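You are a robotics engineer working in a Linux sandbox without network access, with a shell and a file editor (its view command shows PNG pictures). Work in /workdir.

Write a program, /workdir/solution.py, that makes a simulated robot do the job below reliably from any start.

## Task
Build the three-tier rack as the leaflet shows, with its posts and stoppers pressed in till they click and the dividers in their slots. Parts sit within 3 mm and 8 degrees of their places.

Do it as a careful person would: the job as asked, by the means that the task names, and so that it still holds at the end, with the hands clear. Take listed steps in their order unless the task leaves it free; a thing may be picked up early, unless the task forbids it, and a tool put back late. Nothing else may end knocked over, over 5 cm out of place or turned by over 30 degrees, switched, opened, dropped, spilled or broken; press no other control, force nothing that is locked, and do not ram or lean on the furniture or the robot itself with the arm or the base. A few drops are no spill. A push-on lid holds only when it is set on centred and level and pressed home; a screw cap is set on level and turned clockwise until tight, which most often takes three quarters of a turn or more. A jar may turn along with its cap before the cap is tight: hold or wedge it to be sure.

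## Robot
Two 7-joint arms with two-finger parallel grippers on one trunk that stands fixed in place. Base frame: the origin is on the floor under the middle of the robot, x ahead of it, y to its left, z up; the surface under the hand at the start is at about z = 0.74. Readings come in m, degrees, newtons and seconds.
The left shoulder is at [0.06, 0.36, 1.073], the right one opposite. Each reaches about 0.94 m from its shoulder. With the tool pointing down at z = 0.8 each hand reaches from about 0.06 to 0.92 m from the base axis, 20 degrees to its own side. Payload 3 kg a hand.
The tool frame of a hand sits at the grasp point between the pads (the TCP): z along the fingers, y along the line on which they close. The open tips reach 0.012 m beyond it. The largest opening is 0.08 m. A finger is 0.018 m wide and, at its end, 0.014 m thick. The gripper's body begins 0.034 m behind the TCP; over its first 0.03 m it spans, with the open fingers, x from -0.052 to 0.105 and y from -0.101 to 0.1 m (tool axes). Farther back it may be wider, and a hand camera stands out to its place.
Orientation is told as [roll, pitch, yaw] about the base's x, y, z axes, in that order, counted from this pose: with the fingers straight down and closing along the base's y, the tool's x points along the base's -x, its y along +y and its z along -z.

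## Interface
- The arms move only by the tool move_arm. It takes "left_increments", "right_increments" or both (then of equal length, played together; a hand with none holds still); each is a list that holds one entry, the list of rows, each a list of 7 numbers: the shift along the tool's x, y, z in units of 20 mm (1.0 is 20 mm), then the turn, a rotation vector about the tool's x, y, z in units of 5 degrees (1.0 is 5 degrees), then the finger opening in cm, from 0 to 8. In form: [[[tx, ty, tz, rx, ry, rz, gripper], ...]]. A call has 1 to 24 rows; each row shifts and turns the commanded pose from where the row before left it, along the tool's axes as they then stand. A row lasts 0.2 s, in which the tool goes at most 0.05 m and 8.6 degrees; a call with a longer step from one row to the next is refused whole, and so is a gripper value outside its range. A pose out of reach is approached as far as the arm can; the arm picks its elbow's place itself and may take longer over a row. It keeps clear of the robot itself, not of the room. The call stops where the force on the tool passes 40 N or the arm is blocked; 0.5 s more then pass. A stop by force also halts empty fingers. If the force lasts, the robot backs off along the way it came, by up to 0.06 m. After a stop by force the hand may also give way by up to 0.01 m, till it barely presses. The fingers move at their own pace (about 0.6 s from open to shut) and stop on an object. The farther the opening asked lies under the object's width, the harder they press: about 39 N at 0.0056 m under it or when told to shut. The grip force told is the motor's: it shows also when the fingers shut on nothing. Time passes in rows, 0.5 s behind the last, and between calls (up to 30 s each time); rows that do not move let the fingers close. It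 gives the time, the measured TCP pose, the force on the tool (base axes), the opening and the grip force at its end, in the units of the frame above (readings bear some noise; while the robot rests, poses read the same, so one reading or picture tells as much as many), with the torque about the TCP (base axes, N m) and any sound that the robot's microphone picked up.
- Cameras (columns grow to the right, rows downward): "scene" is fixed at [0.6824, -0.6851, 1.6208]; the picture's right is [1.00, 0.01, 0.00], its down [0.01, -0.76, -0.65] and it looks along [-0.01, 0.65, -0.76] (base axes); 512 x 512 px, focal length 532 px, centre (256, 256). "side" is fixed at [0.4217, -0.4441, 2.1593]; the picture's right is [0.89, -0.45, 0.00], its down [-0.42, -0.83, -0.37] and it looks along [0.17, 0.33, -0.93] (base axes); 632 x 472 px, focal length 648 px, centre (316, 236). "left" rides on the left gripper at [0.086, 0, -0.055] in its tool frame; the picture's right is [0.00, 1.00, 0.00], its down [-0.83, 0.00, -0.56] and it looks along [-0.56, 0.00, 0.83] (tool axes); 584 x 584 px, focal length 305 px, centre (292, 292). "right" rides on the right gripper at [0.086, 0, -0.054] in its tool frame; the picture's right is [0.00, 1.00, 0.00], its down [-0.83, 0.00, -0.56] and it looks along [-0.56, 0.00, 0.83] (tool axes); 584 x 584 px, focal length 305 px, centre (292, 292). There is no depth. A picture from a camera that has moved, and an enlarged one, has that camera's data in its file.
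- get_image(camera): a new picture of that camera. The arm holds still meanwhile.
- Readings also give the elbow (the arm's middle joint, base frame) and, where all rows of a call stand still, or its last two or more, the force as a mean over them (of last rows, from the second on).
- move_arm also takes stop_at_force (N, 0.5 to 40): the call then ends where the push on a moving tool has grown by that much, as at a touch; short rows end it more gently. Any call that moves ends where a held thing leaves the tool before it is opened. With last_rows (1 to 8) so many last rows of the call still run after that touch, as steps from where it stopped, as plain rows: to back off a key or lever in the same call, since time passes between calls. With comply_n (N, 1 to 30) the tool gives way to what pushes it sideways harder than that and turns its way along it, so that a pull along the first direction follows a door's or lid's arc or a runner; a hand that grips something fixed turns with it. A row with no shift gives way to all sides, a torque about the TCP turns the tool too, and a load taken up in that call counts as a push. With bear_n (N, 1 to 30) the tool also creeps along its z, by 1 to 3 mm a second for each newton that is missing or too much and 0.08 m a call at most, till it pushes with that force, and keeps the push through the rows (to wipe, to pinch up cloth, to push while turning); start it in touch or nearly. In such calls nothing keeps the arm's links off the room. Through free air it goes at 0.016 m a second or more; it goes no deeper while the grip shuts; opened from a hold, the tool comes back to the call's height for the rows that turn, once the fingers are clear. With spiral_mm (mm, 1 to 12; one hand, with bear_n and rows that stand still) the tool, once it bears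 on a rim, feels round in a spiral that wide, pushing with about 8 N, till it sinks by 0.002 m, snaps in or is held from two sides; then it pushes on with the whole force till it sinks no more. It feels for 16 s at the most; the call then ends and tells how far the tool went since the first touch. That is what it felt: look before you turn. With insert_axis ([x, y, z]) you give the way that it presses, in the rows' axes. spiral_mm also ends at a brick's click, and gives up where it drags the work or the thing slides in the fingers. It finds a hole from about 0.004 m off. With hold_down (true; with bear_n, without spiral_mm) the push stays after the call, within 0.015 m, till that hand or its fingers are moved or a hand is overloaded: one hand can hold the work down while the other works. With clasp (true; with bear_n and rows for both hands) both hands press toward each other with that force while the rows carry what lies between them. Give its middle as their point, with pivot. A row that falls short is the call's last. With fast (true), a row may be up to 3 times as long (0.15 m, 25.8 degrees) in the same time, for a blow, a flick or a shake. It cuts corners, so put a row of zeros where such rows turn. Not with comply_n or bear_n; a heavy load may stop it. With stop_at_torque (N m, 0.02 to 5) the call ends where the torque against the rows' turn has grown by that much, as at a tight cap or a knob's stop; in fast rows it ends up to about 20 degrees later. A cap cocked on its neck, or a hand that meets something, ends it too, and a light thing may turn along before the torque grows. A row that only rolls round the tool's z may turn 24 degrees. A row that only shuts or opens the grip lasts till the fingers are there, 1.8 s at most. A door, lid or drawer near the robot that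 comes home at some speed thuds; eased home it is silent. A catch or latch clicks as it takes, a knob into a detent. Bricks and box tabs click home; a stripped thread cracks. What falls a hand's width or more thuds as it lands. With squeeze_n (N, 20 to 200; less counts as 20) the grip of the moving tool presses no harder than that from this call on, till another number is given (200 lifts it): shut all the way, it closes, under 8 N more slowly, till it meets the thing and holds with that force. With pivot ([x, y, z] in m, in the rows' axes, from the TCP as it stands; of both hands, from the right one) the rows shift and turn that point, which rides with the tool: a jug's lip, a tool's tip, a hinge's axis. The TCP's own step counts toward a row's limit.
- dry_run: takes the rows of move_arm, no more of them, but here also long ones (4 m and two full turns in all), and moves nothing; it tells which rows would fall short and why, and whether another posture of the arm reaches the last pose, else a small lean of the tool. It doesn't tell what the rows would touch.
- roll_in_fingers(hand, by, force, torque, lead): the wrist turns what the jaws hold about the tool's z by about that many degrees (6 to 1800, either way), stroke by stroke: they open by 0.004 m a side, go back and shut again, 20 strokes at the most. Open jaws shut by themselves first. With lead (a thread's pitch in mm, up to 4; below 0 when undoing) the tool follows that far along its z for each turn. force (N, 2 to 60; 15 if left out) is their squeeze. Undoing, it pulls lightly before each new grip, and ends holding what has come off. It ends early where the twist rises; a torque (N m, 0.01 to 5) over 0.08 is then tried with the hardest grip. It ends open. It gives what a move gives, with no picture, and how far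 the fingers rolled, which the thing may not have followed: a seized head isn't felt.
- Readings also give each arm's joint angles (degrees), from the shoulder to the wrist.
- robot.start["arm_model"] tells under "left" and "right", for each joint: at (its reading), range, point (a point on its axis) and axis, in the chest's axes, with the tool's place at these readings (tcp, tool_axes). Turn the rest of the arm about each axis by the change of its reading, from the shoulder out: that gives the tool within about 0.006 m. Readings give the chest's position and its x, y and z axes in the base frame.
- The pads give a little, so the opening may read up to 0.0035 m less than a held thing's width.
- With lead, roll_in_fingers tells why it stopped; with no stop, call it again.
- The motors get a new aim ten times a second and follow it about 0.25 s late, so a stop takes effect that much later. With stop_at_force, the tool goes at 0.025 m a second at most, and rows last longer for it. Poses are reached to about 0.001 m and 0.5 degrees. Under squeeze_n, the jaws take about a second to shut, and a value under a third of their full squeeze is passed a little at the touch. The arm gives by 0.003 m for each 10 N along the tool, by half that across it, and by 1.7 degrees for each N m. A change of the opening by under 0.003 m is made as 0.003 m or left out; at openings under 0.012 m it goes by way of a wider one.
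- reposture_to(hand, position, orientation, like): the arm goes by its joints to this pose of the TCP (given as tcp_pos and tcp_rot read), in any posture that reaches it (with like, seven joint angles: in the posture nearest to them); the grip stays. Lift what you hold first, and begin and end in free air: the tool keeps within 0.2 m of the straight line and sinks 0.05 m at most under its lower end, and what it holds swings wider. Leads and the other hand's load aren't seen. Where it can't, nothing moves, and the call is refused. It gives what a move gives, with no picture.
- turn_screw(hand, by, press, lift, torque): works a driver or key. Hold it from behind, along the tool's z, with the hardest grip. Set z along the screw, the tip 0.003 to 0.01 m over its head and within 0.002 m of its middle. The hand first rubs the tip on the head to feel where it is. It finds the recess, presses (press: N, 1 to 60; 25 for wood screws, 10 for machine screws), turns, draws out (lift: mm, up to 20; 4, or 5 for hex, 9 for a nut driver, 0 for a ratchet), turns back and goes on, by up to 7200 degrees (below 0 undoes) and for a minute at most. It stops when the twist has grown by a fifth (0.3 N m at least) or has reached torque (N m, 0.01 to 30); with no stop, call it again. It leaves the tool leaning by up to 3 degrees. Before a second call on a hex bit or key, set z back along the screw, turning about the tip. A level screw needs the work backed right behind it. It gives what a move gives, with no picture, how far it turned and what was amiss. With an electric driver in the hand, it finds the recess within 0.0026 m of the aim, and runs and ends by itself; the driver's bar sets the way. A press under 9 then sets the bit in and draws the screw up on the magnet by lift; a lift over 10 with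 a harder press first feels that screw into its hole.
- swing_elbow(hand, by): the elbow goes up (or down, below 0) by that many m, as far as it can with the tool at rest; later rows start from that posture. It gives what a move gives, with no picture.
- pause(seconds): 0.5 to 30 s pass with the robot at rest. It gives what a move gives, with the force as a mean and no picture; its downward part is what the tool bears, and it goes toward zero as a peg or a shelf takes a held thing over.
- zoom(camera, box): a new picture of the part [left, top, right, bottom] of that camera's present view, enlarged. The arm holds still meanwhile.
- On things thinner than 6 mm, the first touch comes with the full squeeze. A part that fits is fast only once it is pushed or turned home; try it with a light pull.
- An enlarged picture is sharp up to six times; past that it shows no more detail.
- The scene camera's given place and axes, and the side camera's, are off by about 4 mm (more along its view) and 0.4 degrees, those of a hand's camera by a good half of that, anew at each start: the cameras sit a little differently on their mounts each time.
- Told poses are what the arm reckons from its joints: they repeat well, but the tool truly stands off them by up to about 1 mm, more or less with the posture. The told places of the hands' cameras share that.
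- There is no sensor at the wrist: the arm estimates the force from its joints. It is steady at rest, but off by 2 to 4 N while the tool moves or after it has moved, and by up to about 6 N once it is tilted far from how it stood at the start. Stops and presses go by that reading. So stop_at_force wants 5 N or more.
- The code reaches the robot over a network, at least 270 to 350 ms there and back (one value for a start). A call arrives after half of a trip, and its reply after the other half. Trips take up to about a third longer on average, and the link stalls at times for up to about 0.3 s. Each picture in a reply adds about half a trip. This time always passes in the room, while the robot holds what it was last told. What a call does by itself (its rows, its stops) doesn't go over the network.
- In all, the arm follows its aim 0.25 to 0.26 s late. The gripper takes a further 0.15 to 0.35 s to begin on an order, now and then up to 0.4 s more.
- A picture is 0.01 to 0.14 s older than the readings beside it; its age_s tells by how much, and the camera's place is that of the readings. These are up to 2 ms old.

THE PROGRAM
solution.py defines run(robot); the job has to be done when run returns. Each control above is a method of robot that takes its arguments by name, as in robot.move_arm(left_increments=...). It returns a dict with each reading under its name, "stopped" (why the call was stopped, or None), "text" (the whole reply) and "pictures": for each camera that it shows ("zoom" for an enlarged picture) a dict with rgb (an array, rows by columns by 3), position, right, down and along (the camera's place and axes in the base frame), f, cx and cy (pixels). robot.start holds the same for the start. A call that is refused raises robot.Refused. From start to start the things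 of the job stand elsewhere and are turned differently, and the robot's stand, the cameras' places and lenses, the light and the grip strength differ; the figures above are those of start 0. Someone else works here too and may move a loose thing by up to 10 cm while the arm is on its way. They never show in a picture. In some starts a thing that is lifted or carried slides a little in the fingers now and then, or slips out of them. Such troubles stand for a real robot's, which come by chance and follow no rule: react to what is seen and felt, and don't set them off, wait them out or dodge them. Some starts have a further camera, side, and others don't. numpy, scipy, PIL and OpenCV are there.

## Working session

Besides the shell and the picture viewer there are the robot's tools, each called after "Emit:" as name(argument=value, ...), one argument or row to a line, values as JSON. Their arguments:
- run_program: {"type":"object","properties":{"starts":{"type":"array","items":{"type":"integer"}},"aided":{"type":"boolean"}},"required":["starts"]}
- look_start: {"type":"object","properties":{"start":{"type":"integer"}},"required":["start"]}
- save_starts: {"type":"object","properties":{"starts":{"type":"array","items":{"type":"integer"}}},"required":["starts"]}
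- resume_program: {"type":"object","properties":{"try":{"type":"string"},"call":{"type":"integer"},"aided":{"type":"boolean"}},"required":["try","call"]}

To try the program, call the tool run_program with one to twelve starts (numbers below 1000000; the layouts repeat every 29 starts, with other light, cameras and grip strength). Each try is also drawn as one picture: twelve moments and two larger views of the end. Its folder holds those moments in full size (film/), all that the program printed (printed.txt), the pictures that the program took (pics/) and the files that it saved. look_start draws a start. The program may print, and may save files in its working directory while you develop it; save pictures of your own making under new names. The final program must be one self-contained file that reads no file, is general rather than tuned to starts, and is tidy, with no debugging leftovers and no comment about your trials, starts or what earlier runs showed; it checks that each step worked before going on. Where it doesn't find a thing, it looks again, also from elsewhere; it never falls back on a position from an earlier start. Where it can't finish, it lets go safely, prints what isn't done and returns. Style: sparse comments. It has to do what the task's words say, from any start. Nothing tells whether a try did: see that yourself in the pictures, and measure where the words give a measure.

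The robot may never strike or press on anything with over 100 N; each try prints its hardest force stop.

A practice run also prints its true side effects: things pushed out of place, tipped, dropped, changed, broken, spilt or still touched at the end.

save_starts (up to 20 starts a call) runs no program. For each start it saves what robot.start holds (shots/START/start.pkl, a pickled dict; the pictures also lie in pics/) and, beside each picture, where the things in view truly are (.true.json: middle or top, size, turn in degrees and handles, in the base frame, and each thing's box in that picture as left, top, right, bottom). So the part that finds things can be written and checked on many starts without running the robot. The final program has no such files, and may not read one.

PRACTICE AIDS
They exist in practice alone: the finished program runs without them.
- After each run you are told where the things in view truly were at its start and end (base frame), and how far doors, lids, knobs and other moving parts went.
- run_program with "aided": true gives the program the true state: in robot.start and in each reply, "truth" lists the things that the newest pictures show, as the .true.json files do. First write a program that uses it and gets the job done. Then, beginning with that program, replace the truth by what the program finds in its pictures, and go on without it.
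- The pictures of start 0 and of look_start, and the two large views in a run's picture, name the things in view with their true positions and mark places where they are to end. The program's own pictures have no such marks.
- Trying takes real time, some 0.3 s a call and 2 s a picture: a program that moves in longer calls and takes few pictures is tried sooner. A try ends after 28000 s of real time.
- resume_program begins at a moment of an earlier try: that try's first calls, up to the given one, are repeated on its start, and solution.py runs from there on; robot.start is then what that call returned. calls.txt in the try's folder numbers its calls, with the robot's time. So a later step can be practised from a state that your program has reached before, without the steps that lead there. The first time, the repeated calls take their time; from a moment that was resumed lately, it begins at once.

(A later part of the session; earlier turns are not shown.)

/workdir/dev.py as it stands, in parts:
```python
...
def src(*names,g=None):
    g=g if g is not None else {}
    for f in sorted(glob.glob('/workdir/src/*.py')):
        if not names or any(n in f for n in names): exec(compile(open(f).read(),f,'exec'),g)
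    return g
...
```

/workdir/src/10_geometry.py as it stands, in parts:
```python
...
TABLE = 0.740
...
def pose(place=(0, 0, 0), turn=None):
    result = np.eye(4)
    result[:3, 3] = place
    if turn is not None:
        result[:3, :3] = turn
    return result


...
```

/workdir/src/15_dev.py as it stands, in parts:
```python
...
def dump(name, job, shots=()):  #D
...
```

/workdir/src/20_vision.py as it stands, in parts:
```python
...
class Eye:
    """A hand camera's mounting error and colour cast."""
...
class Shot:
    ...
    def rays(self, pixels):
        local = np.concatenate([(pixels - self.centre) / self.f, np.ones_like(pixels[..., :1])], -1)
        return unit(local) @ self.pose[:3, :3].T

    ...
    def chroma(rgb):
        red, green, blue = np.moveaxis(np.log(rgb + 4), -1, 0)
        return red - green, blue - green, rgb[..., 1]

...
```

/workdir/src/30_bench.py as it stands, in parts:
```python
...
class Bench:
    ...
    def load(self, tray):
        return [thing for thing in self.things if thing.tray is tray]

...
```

Emit:
run_program(
  starts=[238,239,240,241,242,243,244,245],
)

```text
start 238: the program ran to its end; ended at 1118 s after 507 calls; force stops 0; side effects: none; picture: runs/048_start238/film.png
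truly, at the start (base frame, m): lavender rack tray middle [0.813, -0.065, 0.769], turned 89.0 degrees; pink rack tray middle [0.777, 0.226, 0.769], turned -89.0 degrees; teal rack tray middle [0.789, -0.304, 0.769], turned -89.0 degrees; yellow divider middle [0.625, -0.231, 0.769], turned -89.0 degrees; yellow divider middle [0.626, -0.283, 0.769], turned -89.0 degrees; yellow divider middle [0.626, -0.335, 0.769], turned -89.0 degrees; yellow divider middle [0.627, -0.387, 0.769], turned -89.0 degrees; white rack post middle [0.583, 0.314, 0.796], turned -179.0 degrees; white rack post middle [0.583, 0.262, 0.796], turned -179.0 degrees; white rack post middle [0.584, 0.21, 0.796], turned -179.0 degrees; white rack post middle [0.584, 0.158, 0.796], turned -179.0 degrees; white rack post middle [0.638, 0.314, 0.796], turned -179.0 degrees; white rack post middle [0.638, 0.262, 0.796], turned -179.0 degrees; white rack post middle [0.639, 0.21, 0.796], turned -179.0 degrees; white rack post middle [0.639, 0.158, 0.796], turned -179.0 degrees; white corner stopper middle [0.625, 0.041, 0.76], turned 76.0 degrees
truly, at the end (base frame, m): lavender rack tray middle [0.728, -0.039, 0.769], turned 91.0 degrees; pink rack tray middle [0.729, -0.04, 0.874], turned -89.0 degrees; teal rack tray middle [0.729, -0.04, 0.979], turned -89.0 degrees; yellow divider middle [0.729, -0.07, 0.773], turned -89.0 degrees; yellow divider middle [0.727, -0.008, 0.773], turned -89.0 degrees; yellow divider middle [0.692, -0.166, 0.751], turned -179.0 degrees; yellow divider middle [0.73, -0.072, 0.983], turned -89.0 degrees; white rack post middle [0.661, -0.14, 0.821], turned 177.0 degrees; white rack post middle [0.796, 0.061, 0.926], turned -146.0 degrees; white rack post middle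 [0.658, 0.058, 0.926], turned -176.0 degrees; white rack post middle [0.799, -0.137, 0.821], turned -178.0 degrees; white rack post middle [0.795, 0.061, 0.821], turned -166.0 degrees; white rack post middle [0.657, 0.058, 0.821], turned -177.0 degrees; white rack post middle [0.662, -0.14, 0.926], turned -179.0 degrees; white rack post middle [0.8, -0.137, 0.926], turned 168.0 degrees; white corner stopper middle [0.717, 0.067, 0.76], turned -73.0 degrees
Trying again, as the yellow divider slipped out.
Trying again, as the white stopper slipped out.
Trying again, as the yellow divider slipped out.
Trying again, as no divider can be brought to its place.
Trying again, as no divider can be brought to its place.
Trying again, as no divider can be brought to its place.
Trying again, as no divider can be brought to its place.
Trying again, as no divider can be brought to its place.
Trying again, as no divider can be brought to its place.
Trying again, as no divider can be brought to its place.
Trying again, as no divider can be brought to its place.
Trying again, as no divider can be brought to its place.
The rack is not finished, as no divider can be brought to its place. Still missing: a divider on the teal tray, a stopper on the teal tray.

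start 239: the program ran to its end; ended at 1372 s after 627 calls; force stops 0; side effects: none; picture: runs/048_start239/film.png
truly, at the start (base frame, m): lavender rack tray middle [0.746, -0.049, 0.769], turned -93.0 degrees; pink rack tray middle [0.797, 0.214, 0.769], turned -93.0 degrees; teal rack tray middle [0.778, -0.316, 0.769], turned -93.0 degrees; yellow divider middle [0.619, -0.233, 0.769], turned -93.0 degrees; yellow divider middle [0.616, -0.285, 0.769], turned -93.0 degrees; yellow divider middle [0.614, -0.336, 0.769], turned -93.0 degrees; yellow divider middle [0.611, -0.388, 0.769], turned -93.0 degrees; white rack post middle [0.609, 0.314, 0.796], turned 177.0 degrees; white rack post middle [0.606, 0.262, 0.796], turned 177.0 degrees; white rack post middle [0.604, 0.21, 0.796], turned 177.0 degrees; white rack post middle [0.601, 0.158, 0.796], turned 177.0 degrees; white rack post middle [0.664, 0.311, 0.796], turned 177.0 degrees; white rack post middle [0.661, 0.259, 0.796], turned 177.0 degrees; white rack post middle [0.659, 0.207, 0.796], turned 177.0 degrees; white rack post middle [0.656, 0.155, 0.796], turned 177.0 degrees; white corner stopper middle [0.606, 0.104, 0.76], turned 27.0 degrees
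truly, at the end (base frame, m): lavender rack tray middle [0.769, -0.016, 0.769], turned -94.0 degrees; pink rack tray middle [0.768, -0.016, 0.874], turned -94.0 degrees; teal rack tray middle [0.768, -0.016, 0.979], turned -94.0 degrees; yellow divider middle [0.767, -0.047, 0.773], turned -94.0 degrees; yellow divider middle [0.771, 0.016, 0.773], turned -94.0 degrees; yellow divider middle [0.766, -0.047, 0.983], turned -94.0 degrees; yellow divider middle [0.77, 0.015, 0.983], turned 86.0 degrees; white rack post middle [0.693, -0.11, 0.821], turned -172.0 degrees; white rack post middle [0.707, 0.088, 0.821], turned -172.0 degrees; white rack post middle [0.693, -0.11, 0.926], turned -171.0 degrees; white rack post middle [0.831, -0.119, 0.821], turned 173.0 degrees; white rack post middle [0.844, 0.078, 0.821], turned -173.0 degrees; white rack post middle [0.844, 0.078, 0.926], turned -158.0 degrees; white rack post middle [0.706, 0.087, 0.926], turned 174.0 degrees; white rack post middle [0.83, -0.119, 0.926], turned 159.0 degrees; white corner stopper middle [0.843, 0.078, 1.002], turned 78.0 degrees
Trying again, as the yellow divider slipped out.
Trying again, as the yellow divider slipped out.
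The rack is built.

start 240: the program ran to its end; ended at 1368 s after 632 calls; force stops 1, the hardest at 40 N; side effects: none; picture: runs/048_start240/film.png
truly, at the start (base frame, m): lavender rack tray middle [0.785, -0.053, 0.769], turned -111.0 degrees; pink rack tray middle [0.834, 0.299, 0.769], turned 12.0 degrees; teal rack tray middle [0.79, -0.315, 0.769], turned -90.0 degrees; yellow divider middle [0.627, -0.24, 0.769], turned -90.0 degrees; yellow divider middle [0.627, -0.292, 0.769], turned -90.0 degrees; yellow divider middle [0.627, -0.344, 0.769], turned -90.0 degrees; yellow divider middle [0.627, -0.396, 0.769], turned -90.0 degrees; white rack post middle [0.59, 0.305, 0.796], turned 180.0 degrees; white rack post middle [0.59, 0.253, 0.796], turned 180.0 degrees; white rack post middle [0.59, 0.201, 0.796], turned 180.0 degrees; white rack post middle [0.59, 0.149, 0.796], turned 180.0 degrees; white rack post middle [0.645, 0.305, 0.796], turned 180.0 degrees; white rack post middle [0.645, 0.253, 0.796], turned 180.0 degrees; white rack post middle [0.645, 0.201, 0.796], turned 180.0 degrees; white rack post middle [0.645, 0.149, 0.796], turned 180.0 degrees; white corner stopper middle [0.583, -0.194, 0.76], turned 86.0 degrees
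truly, at the end (base frame, m): lavender rack tray middle [0.724, -0.036, 0.769], turned -94.0 degrees; pink rack tray middle [0.725, -0.036, 0.874], turned -94.0 degrees; teal rack tray middle [0.726, -0.036, 0.979], turned -94.0 degrees; yellow divider middle [0.722, -0.066, 0.773], turned -94.0 degrees; yellow divider middle [0.727, -0.005, 0.773], turned -94.0 degrees; yellow divider middle [0.724, -0.066, 0.983], turned -94.0 degrees; yellow divider middle [0.727, -0.005, 0.983], turned -94.0 degrees; white rack post middle [0.648, -0.13, 0.821], turned 175.0 degrees; white rack post middle [0.801, 0.058, 0.926], turned -136.0 degrees; white rack post middle [0.649, -0.13, 0.926], turned 173.0 degrees; white rack post middle [0.786, -0.139, 0.821], turned 179.0 degrees; white rack post middle [0.8, 0.058, 0.821], turned -156.0 degrees; white rack post middle [0.663, 0.068, 0.821], turned 176.0 degrees; white rack post middle [0.663, 0.068, 0.926], turned -170.0 degrees; white rack post middle [0.787, -0.139, 0.926], turned 178.0 degrees; white corner stopper middle [0.787, -0.139, 1.002], turned -95.0 degrees
Trying again, as the white stopper slipped out.
Trying again, as the lavender tray slipped out.
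Trying again, as the yellow divider slipped out.
Trying again, as the yellow divider slipped out.
Trying again, as the yellow divider slipped out.
The rack is built.

start 241: the program ran to its end; ended at 480 s after 210 calls; force stops 0; side effects: none; picture: runs/048_start241/film.png
truly, at the start (base frame, m): lavender rack tray middle [0.745, 0.001, 0.769], turned -176.0 degrees; pink rack tray middle [0.782, 0.277, 0.769], turned -89.0 degrees; teal rack tray middle [0.795, -0.252, 0.769], turned -89.0 degrees; yellow divider middle [0.631, -0.179, 0.769], turned -89.0 degrees; yellow divider middle [0.632, -0.231, 0.769], turned -89.0 degrees; yellow divider middle [0.633, -0.283, 0.769], turned -89.0 degrees; yellow divider middle [0.633, -0.335, 0.769], turned -89.0 degrees; white rack post middle [0.588, 0.365, 0.796], turned -179.0 degrees; white rack post middle [0.589, 0.313, 0.796], turned -179.0 degrees; white rack post middle [0.589, 0.261, 0.796], turned -179.0 degrees; white rack post middle [0.59, 0.209, 0.796], turned -179.0 degrees; white rack post middle [0.643, 0.366, 0.796], turned -179.0 degrees; white rack post middle [0.644, 0.314, 0.796], turned -179.0 degrees; white rack post middle [0.644, 0.262, 0.796], turned -179.0 degrees; white rack post middle [0.645, 0.21, 0.796], turned -179.0 degrees; white corner stopper middle [0.628, 0.147, 0.76], turned -151.0 degrees
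truly, at the end (base frame, m): lavender rack tray middle [0.745, 0.001, 0.769], turned -176.0 degrees; pink rack tray middle [0.782, 0.277, 0.769], turned -89.0 degrees; teal rack tray middle [0.795, -0.252, 0.769], turned -89.0 degrees; yellow divider middle [0.631, -0.179, 0.769], turned -89.0 degrees; yellow divider middle [0.632, -0.231, 0.769], turned -89.0 degrees; yellow divider middle [0.633, -0.283, 0.769], turned -89.0 degrees; yellow divider middle [0.633, -0.335, 0.769], turned -89.0 degrees; white rack post middle [0.588, 0.365, 0.796], turned -179.0 degrees; white rack post middle [0.589, 0.313, 0.796], turned -179.0 degrees; white rack post middle [0.589, 0.261, 0.796], turned -179.0 degrees; white rack post middle [0.59, 0.209, 0.796], turned -179.0 degrees; white rack post middle [0.643, 0.366, 0.796], turned -179.0 degrees; white rack post middle [0.644, 0.314, 0.796], turned -179.0 degrees; white rack post middle [0.644, 0.262, 0.796], turned -179.0 degrees; white rack post middle [0.645, 0.21, 0.796], turned -179.0 degrees; white corner stopper middle [0.628, 0.147, 0.76], turned -151.0 degrees
Trying again, as the posts and dividers are not to be seen.
Trying again, as the posts and dividers are not to be seen.
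Trying again, as the posts and dividers are not to be seen.
Trying again, as the posts and dividers are not to be seen.
Trying again, as the posts and dividers are not to be seen.
Trying again, as the posts and dividers are not to be seen.
Trying again, as the posts and dividers are not to be seen.
Trying again, as the posts and dividers are not to be seen.
Trying again, as the posts and dividers are not to be seen.
The rack is not finished, as the posts and dividers are not to be seen. Still missing: a divider on the lavender tray, a post on the lavender tray, a tray on the lavender tray, a post on the pink tray, a tray on the pink tray, a divider on the teal tray, a stopper on the teal tray.

start 242: the program ran to its end; ended at 1276 s after 598 calls; force stops 1, the hardest at 41 N; side effects: none; picture: runs/048_start242/film.png
truly, at the start (base frame, m): lavender rack tray middle [0.785, -0.059, 0.769], turned 78.0 degrees; pink rack tray middle [0.8, 0.221, 0.769], turned -91.0 degrees; teal rack tray middle [0.857, -0.376, 0.769], turned 179.0 degrees; yellow divider middle [0.636, -0.231, 0.769], turned -91.0 degrees; yellow divider middle [0.635, -0.283, 0.769], turned -91.0 degrees; yellow divider middle [0.634, -0.335, 0.769], turned -91.0 degrees; yellow divider middle [0.633, -0.387, 0.769], turned -91.0 degrees; white rack post middle [0.608, 0.315, 0.796], turned 179.0 degrees; white rack post middle [0.607, 0.263, 0.796], turned 179.0 degrees; white rack post middle [0.606, 0.211, 0.796], turned 179.0 degrees; white rack post middle [0.606, 0.159, 0.796], turned 179.0 degrees; white rack post middle [0.663, 0.314, 0.796], turned 179.0 degrees; white rack post middle [0.662, 0.262, 0.796], turned 179.0 degrees; white rack post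 middle [0.661, 0.21, 0.796], turned 179.0 degrees; white rack post middle [0.661, 0.158, 0.796], turned 179.0 degrees; white corner stopper middle [0.566, -0.18, 0.76], turned 49.0 degrees
truly, at the end (base frame, m): lavender rack tray middle [0.714, -0.044, 0.769], turned 89.0 degrees; pink rack tray middle [0.713, -0.045, 0.874], turned -91.0 degrees; teal rack tray middle [0.713, -0.045, 0.979], turned -91.0 degrees; yellow divider middle [0.713, -0.075, 0.773], turned -91.0 degrees; yellow divider middle [0.714, -0.014, 0.773], turned -91.0 degrees; yellow divider middle [0.713, -0.076, 0.983], turned -91.0 degrees; yellow divider middle [0.714, -0.014, 0.983], turned 89.0 degrees; white rack post middle [0.643, -0.142, 0.821], turned 178.0 degrees; white rack post middle [0.646, 0.056, 0.821], turned 177.0 degrees; white rack post middle [0.646, 0.056, 0.926], turned 178.0 degrees; white rack post middle [0.781, -0.145, 0.821], turned 179.0 degrees; white rack post middle [0.784, 0.053, 0.821], turned 177.0 degrees; white rack post middle [0.784, 0.053, 0.926], turned -107.0 degrees; white rack post middle [0.643, -0.142, 0.926], turned 176.0 degrees; white rack post middle [0.781, -0.145, 0.926], turned 178.0 degrees; white corner stopper middle [0.643, -0.143, 1.002], turned -162.0 degrees
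Trying again, as the yellow divider slipped out.
The rack is built.

start 243: the program ran to its end; ended at 1459 s after 689 calls; force stops 0; side effects: none; picture: runs/048_start243/film.png
truly, at the start (base frame, m): lavender rack tray middle [0.783, -0.067, 0.769], turned -91.0 degrees; pink rack tray middle [0.813, 0.199, 0.769], turned 90.0 degrees; teal rack tray middle [0.822, -0.333, 0.769], turned -91.0 degrees; yellow divider middle [0.661, -0.254, 0.769], turned -91.0 degrees; yellow divider middle [0.66, -0.306, 0.769], turned -91.0 degrees; yellow divider middle [0.658, -0.358, 0.769], turned -91.0 degrees; yellow divider middle [0.657, -0.41, 0.769], turned -91.0 degrees; white rack post middle [0.636, 0.291, 0.796], turned 179.0 degrees; white rack post middle [0.635, 0.239, 0.796], turned 179.0 degrees; white rack post middle [0.634, 0.187, 0.796], turned 179.0 degrees; white rack post middle [0.633, 0.135, 0.796], turned 179.0 degrees; white rack post middle [0.691, 0.29, 0.796], turned 179.0 degrees; white rack post middle [0.69, 0.238, 0.796], turned 179.0 degrees; white rack post middle [0.689, 0.186, 0.796], turned 179.0 degrees; white rack post middle [0.688, 0.134, 0.796], turned 179.0 degrees; white corner stopper middle [0.675, 0.069, 0.76], turned -178.0 degrees
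truly, at the end (base frame, m): lavender rack tray middle [0.786, -0.065, 0.769], turned -93.0 degrees; pink rack tray middle [0.786, -0.065, 0.874], turned 87.0 degrees; teal rack tray middle [0.785, -0.065, 0.979], turned -93.0 degrees; yellow divider middle [0.785, -0.097, 0.773], turned -93.0 degrees; yellow divider middle [0.788, -0.035, 0.773], turned -93.0 degrees; yellow divider middle [0.783, -0.096, 0.983], turned -93.0 degrees; yellow divider middle [0.787, -0.034, 0.983], turned 87.0 degrees; white rack post middle [0.86, 0.03, 0.821], turned -155.0 degrees; white rack post middle [0.86, 0.03, 0.926], turned 130.0 degrees; white rack post middle [0.849, -0.167, 0.926], turned 174.0 degrees; white rack post middle [0.712, -0.161, 0.821], turned 178.0 degrees; white rack post middle [0.722, 0.037, 0.821], turned 176.0 degrees; white rack post middle [0.712, -0.16, 0.926], turned -95.0 degrees; white rack post middle [0.722, 0.038, 0.926], turned 175.0 degrees; white rack post middle [0.85, -0.168, 0.821], turned 174.0 degrees; white corner stopper middle [0.849, -0.168, 1.002], turned -96.0 degrees
Trying again, as the yellow divider slipped out.
Trying again, as the yellow divider slipped out.
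Trying again, as the yellow divider slipped out.
Trying again, as the white stopper slipped out.
Trying again, as the white stopper slipped out.
The rack is built.

start 244: the program ran to its end; ended at 1185 s after 547 calls; force stops 0; side effects: none; picture: runs/048_start244/film.png
truly, at the start (base frame, m): lavender rack tray middle [0.773, -0.015, 0.769], turned -80.0 degrees; pink rack tray middle [0.783, 0.265, 0.769], turned -90.0 degrees; teal rack tray middle [0.814, -0.357, 0.769], turned -177.0 degrees; yellow divider middle [0.627, -0.19, 0.769], turned -90.0 degrees; yellow divider middle [0.627, -0.242, 0.769], turned -90.0 degrees; yellow divider middle [0.627, -0.294, 0.769], turned -90.0 degrees; yellow divider middle [0.627, -0.346, 0.769], turned -90.0 degrees; white rack post middle [0.59, 0.355, 0.796], turned 180.0 degrees; white rack post middle [0.59, 0.303, 0.796], turned 180.0 degrees; white rack post middle [0.59, 0.251, 0.796], turned 180.0 degrees; white rack post middle [0.59, 0.199, 0.796], turned 180.0 degrees; white rack post middle [0.645, 0.355, 0.796], turned 180.0 degrees; white rack post middle [0.645, 0.303, 0.796], turned 180.0 degrees; white rack post middle [0.645, 0.251, 0.796], turned 180.0 degrees; white rack post middle [0.645, 0.199, 0.796], turned 180.0 degrees; white corner stopper middle [0.539, 0.199, 0.751], turned 179.0 degrees
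truly, at the end (base frame, m): lavender rack tray middle [0.775, -0.016, 0.769], turned -80.0 degrees; pink rack tray middle [0.776, -0.016, 0.874], turned -80.0 degrees; teal rack tray middle [0.776, -0.016, 0.979], turned -80.0 degrees; yellow divider middle [0.78, -0.046, 0.773], turned -80.0 degrees; yellow divider middle [0.769, 0.015, 0.773], turned 100.0 degrees; yellow divider middle [0.781, -0.046, 0.983], turned 100.0 degrees; yellow divider middle [0.771, 0.014, 0.983], turned 100.0 degrees; white rack post middle [0.724, -0.125, 0.821], turned -172.0 degrees; white rack post middle [0.725, -0.126, 0.926], turned -94.0 degrees; white rack post middle [0.827, 0.093, 0.926], turned -139.0 degrees; white rack post middle [0.86, -0.102, 0.821], turned 131.0 degrees; white rack post middle [0.826, 0.093, 0.821], turned -156.0 degrees; white rack post middle [0.69, 0.07, 0.821], turned 174.0 degrees; white rack post middle [0.691, 0.07, 0.926], turned 175.0 degrees; white rack post middle [0.861, -0.102, 0.926], turned 129.0 degrees; white corner stopper middle [0.827, 0.094, 1.002], turned 162.0 degrees
Trying again, as the yellow divider slipped out.
Trying again, as the yellow divider slipped out.
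Trying again, as the white stopper slipped out.
The rack is built.

start 245: the program ran to its end; ended at 1006 s after 480 calls; force stops 0; side effects: none; picture: runs/048_start245/film.png
truly, at the start (base frame, m): lavender rack tray middle [0.805, -0.124, 0.769], turned -92.0 degrees; pink rack tray middle [0.788, 0.148, 0.769], turned -89.0 degrees; teal rack tray middle [0.801, -0.382, 0.769], turned -89.0 degrees; yellow divider middle [0.637, -0.309, 0.769], turned -89.0 degrees; yellow divider middle [0.638, -0.361, 0.769], turned -89.0 degrees; yellow divider middle [0.638, -0.413, 0.769], turned -89.0 degrees; yellow divider middle [0.639, -0.464, 0.769], turned -89.0 degrees; white rack post middle [0.594, 0.236, 0.796], turned -179.0 degrees; white rack post middle [0.595, 0.184, 0.796], turned -179.0 degrees; white rack post middle [0.595, 0.132, 0.796], turned -179.0 degrees; white rack post middle [0.596, 0.08, 0.796], turned -179.0 degrees; white rack post middle [0.649, 0.237, 0.796], turned -179.0 degrees; white rack post middle [0.65, 0.185, 0.796], turned -179.0 degrees; white rack post middle [0.65, 0.133, 0.796], turned -179.0 degrees; white rack post middle [0.651, 0.081, 0.796], turned -179.0 degrees; white corner stopper middle [0.61, 0.041, 0.76], turned -94.0 degrees
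truly, at the end (base frame, m): lavender rack tray middle [0.713, -0.118, 0.769], turned -90.0 degrees; pink rack tray middle [0.713, -0.119, 0.874], turned -90.0 degrees; teal rack tray middle [0.713, -0.12, 0.979], turned -89.0 degrees; yellow divider middle [0.713, -0.149, 0.773], turned -90.0 degrees; yellow divider middle [0.713, -0.087, 0.773], turned -90.0 degrees; yellow divider middle [0.714, -0.151, 0.983], turned -90.0 degrees; yellow divider middle [0.713, -0.089, 0.983], turned -90.0 degrees; white rack post middle [0.781, -0.019, 0.821], turned -149.0 degrees; white rack post middle [0.643, -0.02, 0.821], turned 180.0 degrees; white rack post middle [0.645, -0.218, 0.926], turned -178.0 degrees; white rack post middle [0.783, -0.217, 0.821], turned -179.0 degrees; white rack post middle [0.645, -0.218, 0.821], turned 180.0 degrees; white rack post middle [0.782, -0.019, 0.926], turned -88.0 degrees; white rack post middle [0.644, -0.02, 0.926], turned 180.0 degrees; white rack post middle [0.783, -0.217, 0.926], turned -178.0 degrees; white corner stopper middle [0.645, -0.219, 1.002], turned -153.0 degrees
The rack is built.
```

```bash
cd /workdir && python3 - <<'EOF'
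import cv2,numpy as np,glob,json
fs=sorted(glob.glob('runs/048_start241/pics/*.png'))[:12]
ims=[]
for f in fs:
    im=cv2.resize(cv2.imread(f),(400,400)); cv2.putText(im,f.split('/')[-1],(4,16),0,.55,(0,255,0),2); ims.append(im)
while len(ims)%4: ims.append(ims[0]*0)
cv2.imwrite('/tmp/m.jpg',np.vstack([np.hstack(ims[i:i+4]) for i in range(0,len(ims),4)]))
EOF
sed -n 1,135p src/20_vision.py
```

```text
def ramp(value, zero, one):
    return np.clip((value - zero) / (one - zero), 0, 1)


def sample(image, pixels):
    """Bilinear values at picture coordinates, shaped (rows, columns, 2)."""
    at = (pixels - 0.5).astype(np.float32)
    return cv2.remap(image, at[..., 0], at[..., 1], cv2.INTER_LINEAR, borderMode=cv2.BORDER_REPLICATE)


def nudge(frame, twist):
    """The motion by a small shift and turn given in the axes of a frame."""
    origin, axes = frame[:3, 3], frame[:3, :3]
    turn = spin(axes @ twist[3:])
    return pose(origin + axes @ twist[:3] - turn @ origin, turn)


def spread(shift, turn):
    return np.concatenate([np.broadcast_to(shift, 3) * MM, np.broadcast_to(turn, 3) * DEG])


def camera_pose(picture):
    axes = np.column_stack([picture['right'], picture['down'], picture['along']])
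    return pose(picture['position'], Rotation.from_matrix(axes).as_matrix())


class Eye:
    """A hand camera's mounting error and colour cast."""

    def __init__(self):
        self.trim = np.eye(4)
        self.woods = []


class Shot:
    def __init__(self, picture, eye, hands, wood=None):
        self.eye, self.hands = eye, hands
        self.told = camera_pose(picture)
        self.drift = np.eye(4)
        self.f = picture['f']
        self.centre = np.array([picture['cx'], picture['cy']], float)
        self.rgb = cv2.GaussianBlur(np.asarray(picture['rgb'], np.float32), (0, 0), 0.7)
        self.size = np.array(self.rgb.shape[1::-1])
        self.wood = self.find_wood() if wood is None else wood
        self.maps = {}

    @property
    def pose(self):
        return self.told @ self.eye.trim @ self.drift

    def project(self, points):
        local = apply(inverse(self.pose), points)
        depth = local[..., 2]
        return self.centre + self.f * local[..., :2] / np.maximum(depth, 1e-3)[..., None], depth

    def rays(self, pixels):
        local = np.concatenate([(pixels - self.centre) / self.f, np.ones_like(pixels[..., :1])], -1)
        return unit(local) @ self.pose[:3, :3].T

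    def within(self, pixels, margin=3):
        return ((pixels > margin) & (pixels < self.size - margin)).all(-1)

    @staticmethod
    def chroma(rgb):
        red, green, blue = np.moveaxis(np.log(rgb + 4), -1, 0)
        return red - green, blue - green, rgb[..., 1]

    def find_wood(self):
        """The table's colour, which serves as the white balance."""
        u, v, light = self.chroma(self.rgb[::4, ::4])
        wood = (u > 0.03) & (u < 0.38) & (v < -0.15) & (v > -0.6) & (light > 35) & (light < 215)
        if wood.mean() > 0.04:
            self.eye.woods.append([np.median(channel[wood]) for channel in (u, v, light)])
        if not self.eye.woods:
            return np.array([0.19, -0.32, 100.0])
        return (np.median(self.eye.woods, axis=0) + self.eye.woods[-1]) / 2

    def likeness(self, colour):
        """How much each pixel looks like this colour, from 0 to 1."""
        if colour not in self.maps:
            u, v, light = self.chroma(self.rgb)
            u, v, light = u - self.wood[0] + 0.18, v - self.wood[1] - 0.28, light / self.wood[2]
            if colour == 'white':
                warm = (u - v) / 0.46
                value = (ramp(warm, 0.80, 0.35) * ramp(warm, -0.65, -0.35)
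                         * ramp(np.abs(u + 0.63 * v), 0.26, 0.13) * ramp(light, 0.38, 0.62))
            elif colour == 'wood':
                value = ramp(u - v, 0.05, 0.2) * ramp(light, 0.3, 0.5)
            elif colour == 'lavender':
                value = ramp(v, 0.06, 0.22) * ramp(v, 0.85, 0.65) * ramp(u, 0.26, 0.12) * ramp(u, -0.45, -0.25)
                value = value * ramp(light, 0.15, 0.3)
            elif colour == 'pink':
                value = ramp(u + 0.63 * v, 0.12, 0.32) * ramp(u, 0.12, 0.26) * ramp(v, -0.2, -0.08)
                value = value * ramp(light, 0.1, 0.2)
            elif colour == 'teal':
                value = ramp(u, -0.2, -0.5) * ramp(v, 0.55, 0.35) * ramp(v, -0.45, -0.25)
            else:
                value = ramp(v + 1.2 * u, -0.24, -0.48) * ramp(u, -0.12, 0.02)
            self.maps[colour] = value.astype(np.float32)
        return self.maps[colour]

    def cast(self, rays, frame, solids):
        back = inverse(frame)
        origin, local = apply(back, self.pose[:3, 3]), rays @ back[:3, :3].T
        return np.min([solid.entry(origin, local) for solid in solids], axis=0)

    def free_range(self, scene, colour):
        """How far the view is open at every third pixel, which is not at all toward known things of this colour."""
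        pixels = np.moveaxis(np.indices(self.size[::-1] // 3 + 1)[::-1], 0, -1) * 3 + 1.5
        rays = self.rays(pixels.reshape(-1, 2))
        reach, blind = np.full(len(rays), np.inf), np.zeros(len(rays), bool)
        for thing in scene:
            hit = self.cast(rays, thing.pose, thing.solids)
            blind, reach = np.where(hit < reach, thing.colour == colour, blind), np.minimum(reach, hit)
        for frame, solids in self.hands:
            blind |= np.isfinite(self.cast(rays, frame, solids))
        blind = ndimage.binary_dilation(blind.reshape(pixels.shape[:2]))
        return np.where(blind, 0, reach.reshape(blind.shape))

    def cover(self, bodies, grow=0):
        """The pixels that these posed solids take up."""
        mask = np.zeros(self.size[::-1], np.uint8)
        for frame, solids in bodies:
            for solid in solids:
                local = apply(inverse(self.pose) @ frame, solid.points)
                front, behind = local[local[:, 2] > 0.004], local[local[:, 2] <= 0.004]
                if len(front):
                    cuts = [a + (b - a) * (a[2] - 0.004) / (a[2] - b[2]) for a in front[:8] for b in behind[:8]]
                    local = np.vstack([front, *cuts])
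                    pixels = np.clip(self.centre + self.f * local[:, :2] / local[:, 2:], -20000, 20000)
                    cv2.fillConvexPoly(mask, cv2.convexHull(pixels.astype(np.int32)), 1)
        if grow:
            mask = cv2.dilate(mask, np.ones((2 * grow + 1, 2 * grow + 1), np.uint8))
```

View /tmp/m.jpg

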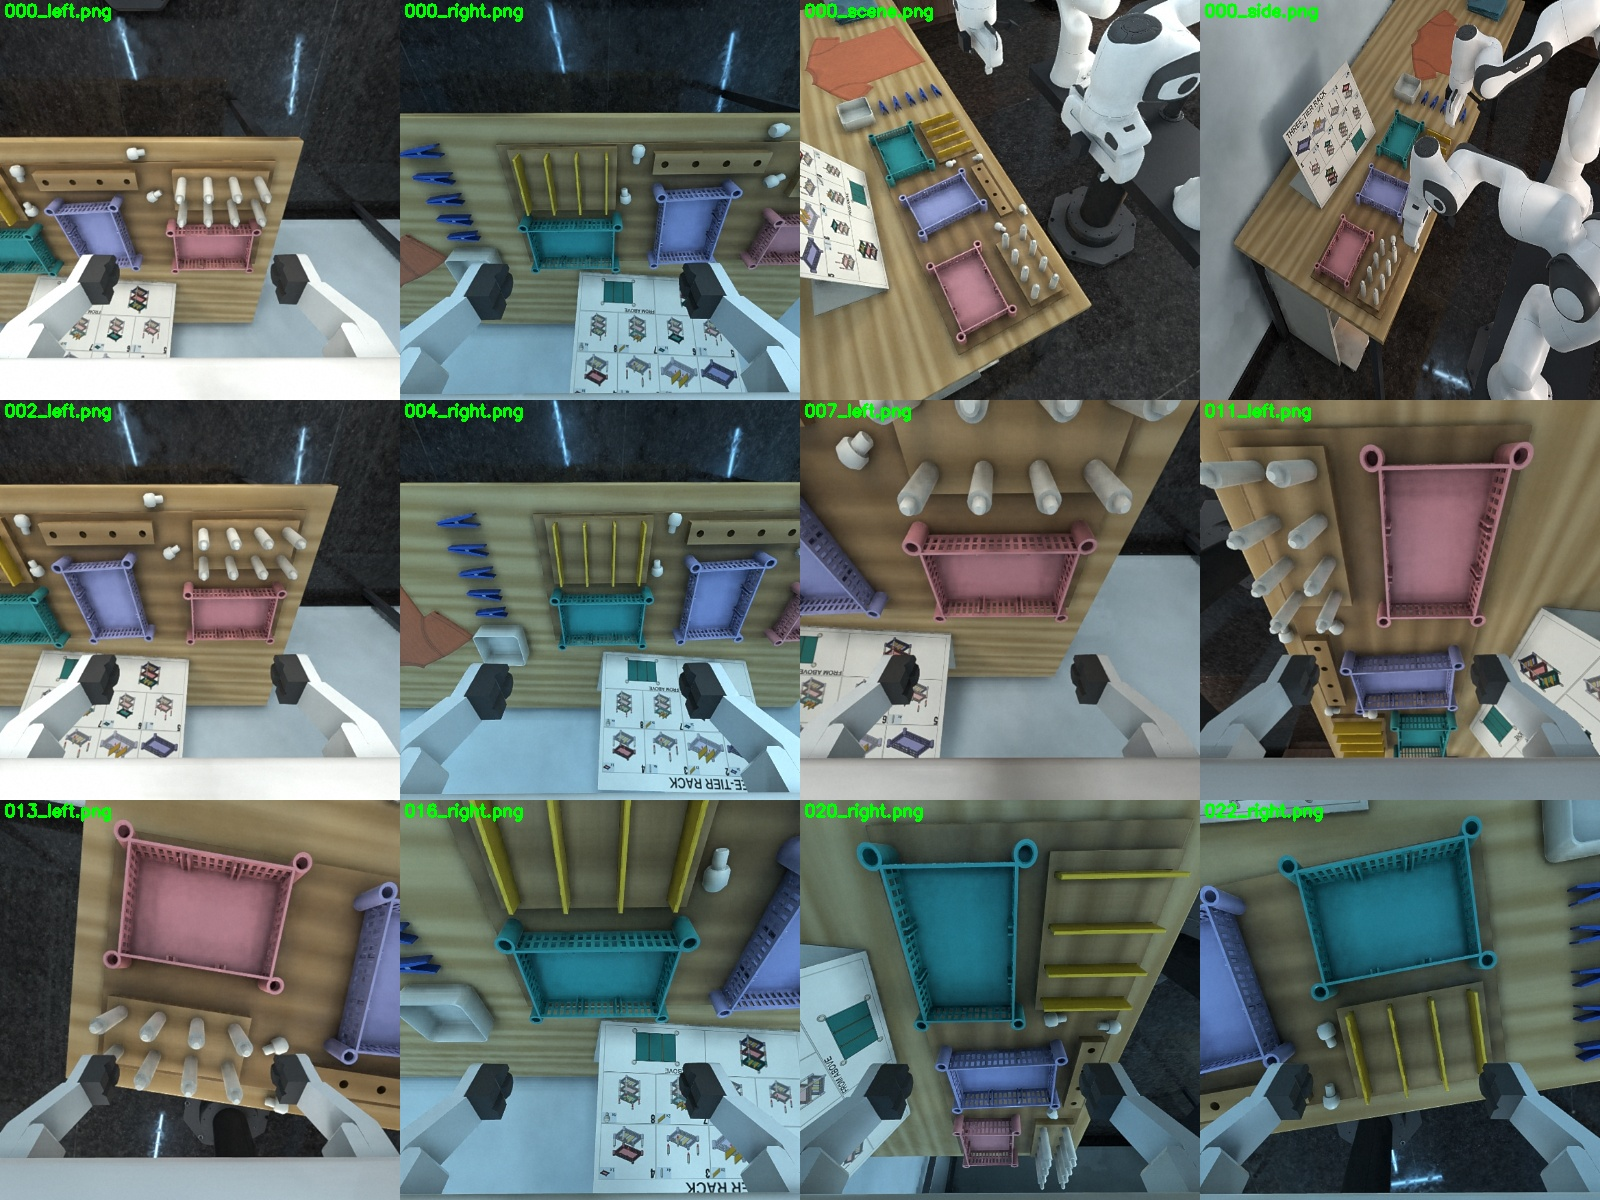

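```bash
cd /workdir && cat > t_wb.py <<'EOF'
from dev import *
G=src(); globals().update(G)
seen={}
for d in sorted(glob.glob('runs/0*_start*')):
    s=int(d.split('start')[1])
    for side in ('left','right'):
        fs=[f for f in sorted(glob.glob(f'{d}/pics/00[1-6]_{side}.png'))]
        if fs and (s,side) not in seen:
            p=load(fs[0])
            if abs(p['position'][2]-1.155)>0.01: continue
            sh=Shot(p,Eye(),[])
            u,v,l=sh.chroma(sh.rgb[::4,::4])
            px=np.moveaxis(np.indices(u.shape)[::-1],0,-1)*4+.5
            r=sh.rays(px); hit=sh.pose[:3,3]+r*((TABLE-sh.pose[2,3])/r[...,2:])
            on=(hit[...,0]>.6)&(hit[...,0]<.9)&(np.abs(hit[...,1]+.1)<.5)&(l>30)&(l<230)
            H,ue,ve=np.histogram2d(u[on],v[on],(np.arange(-.3,.7,.02),np.arange(-.9,.1,.02)))
            H=ndimage.gaussian_filter(H,2); i,j=np.unravel_index(H.argmax(),H.shape)
            body=[np.median(c[-12:,20:-20]) for c in (u,v,l)]
            seen[s,side]=(ue[i]+.01,ve[j]+.01,*sh.wood,*body,fs[0])
pickle.dump(seen,open('/tmp/wb.pkl','wb'))
A=np.array([v[:-1] for v in seen.values()]); K=list(seen)
print(len(A)); print(np.percentile(A,[0,1,5,50,95,99,100],axis=0).round(2))
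for c in (0,1):
    o=np.argsort(A[:,c])
    for k in list(o[:6])+list(o[-4:]): print(K[k],A[k].round(2))
    print()
EOF
python3 t_wb.py
```

```text
222
[[ -0.07  -0.43   0.06  -0.42  76.09  -0.25  -0.12 116.73]
 [  0.09  -0.39   0.1   -0.38  80.86  -0.09  -0.09 127.86]
 [  0.13  -0.37   0.12  -0.36  85.46  -0.06  -0.06 150.29]
 [  0.19  -0.31   0.17  -0.3  109.95   0.    -0.   203.07]
 [  0.25  -0.23   0.23  -0.24 135.83   0.06   0.06 245.06]
 [  0.29  -0.21   0.25  -0.23 146.75   0.08   0.08 254.08]
 [  0.29  -0.19   0.26  -0.22 151.47   0.1    0.09 254.38]]
(241, 'right') [ -0.07  -0.19   0.19  -0.32 100.    -0.25   0.09 180.52]
(148, 'left') [  0.05  -0.21   0.06  -0.24 104.53  -0.14   0.08 180.7 ]
(242, 'left') [  0.09  -0.23   0.09  -0.24  89.29  -0.09   0.05 208.31]
(169, 'left') [  0.11  -0.23   0.1   -0.24  96.49  -0.09   0.09 157.97]
(152, 'right') [  0.11  -0.21   0.1   -0.22 102.21  -0.03   0.06 188.47]
(144, 'right') [  0.13  -0.25   0.11  -0.24 137.29  -0.04   0.06 233.6 ]
(217, 'left') [  0.27  -0.39   0.24  -0.38 105.96   0.08  -0.08 172.31]
(171, 'left') [  0.29  -0.39   0.25  -0.36 104.81   0.04  -0.06 170.4 ]
(199, 'left') [  0.29  -0.37   0.26  -0.35 131.09   0.04  -0.03 218.04]
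(238, 'right') [  0.29  -0.39   0.25  -0.37 106.08   0.1   -0.07 207.  ]

(177, 'right') [  0.25  -0.43   0.21  -0.42 117.87   0.05  -0.12 197.32]
(168, 'left') [  0.27  -0.39   0.26  -0.39 108.9    0.03  -0.07 172.93]
(171, 'right') [  0.27  -0.39   0.22  -0.36 125.73   0.03  -0.05 194.97]
(171, 'left') [  0.29  -0.39   0.25  -0.36 104.81   0.04  -0.06 170.4 ]
(233, 'left') [  0.23  -0.39   0.22  -0.38 107.49  -0.05  -0.03 158.15]
(238, 'right') [  0.29  -0.39   0.25  -0.37 106.08   0.1   -0.07 207.  ]
(228, 'left') [  0.13  -0.23   0.14  -0.25  81.35  -0.02   0.02 191.34]
(152, 'right') [  0.11  -0.21   0.1   -0.22 102.21  -0.03   0.06 188.47]
(148, 'left') [  0.05  -0.21   0.06  -0.24 104.53  -0.14   0.08 180.7 ]
(241, 'right') [ -0.07  -0.19   0.19  -0.32 100.    -0.25   0.09 180.52]
```

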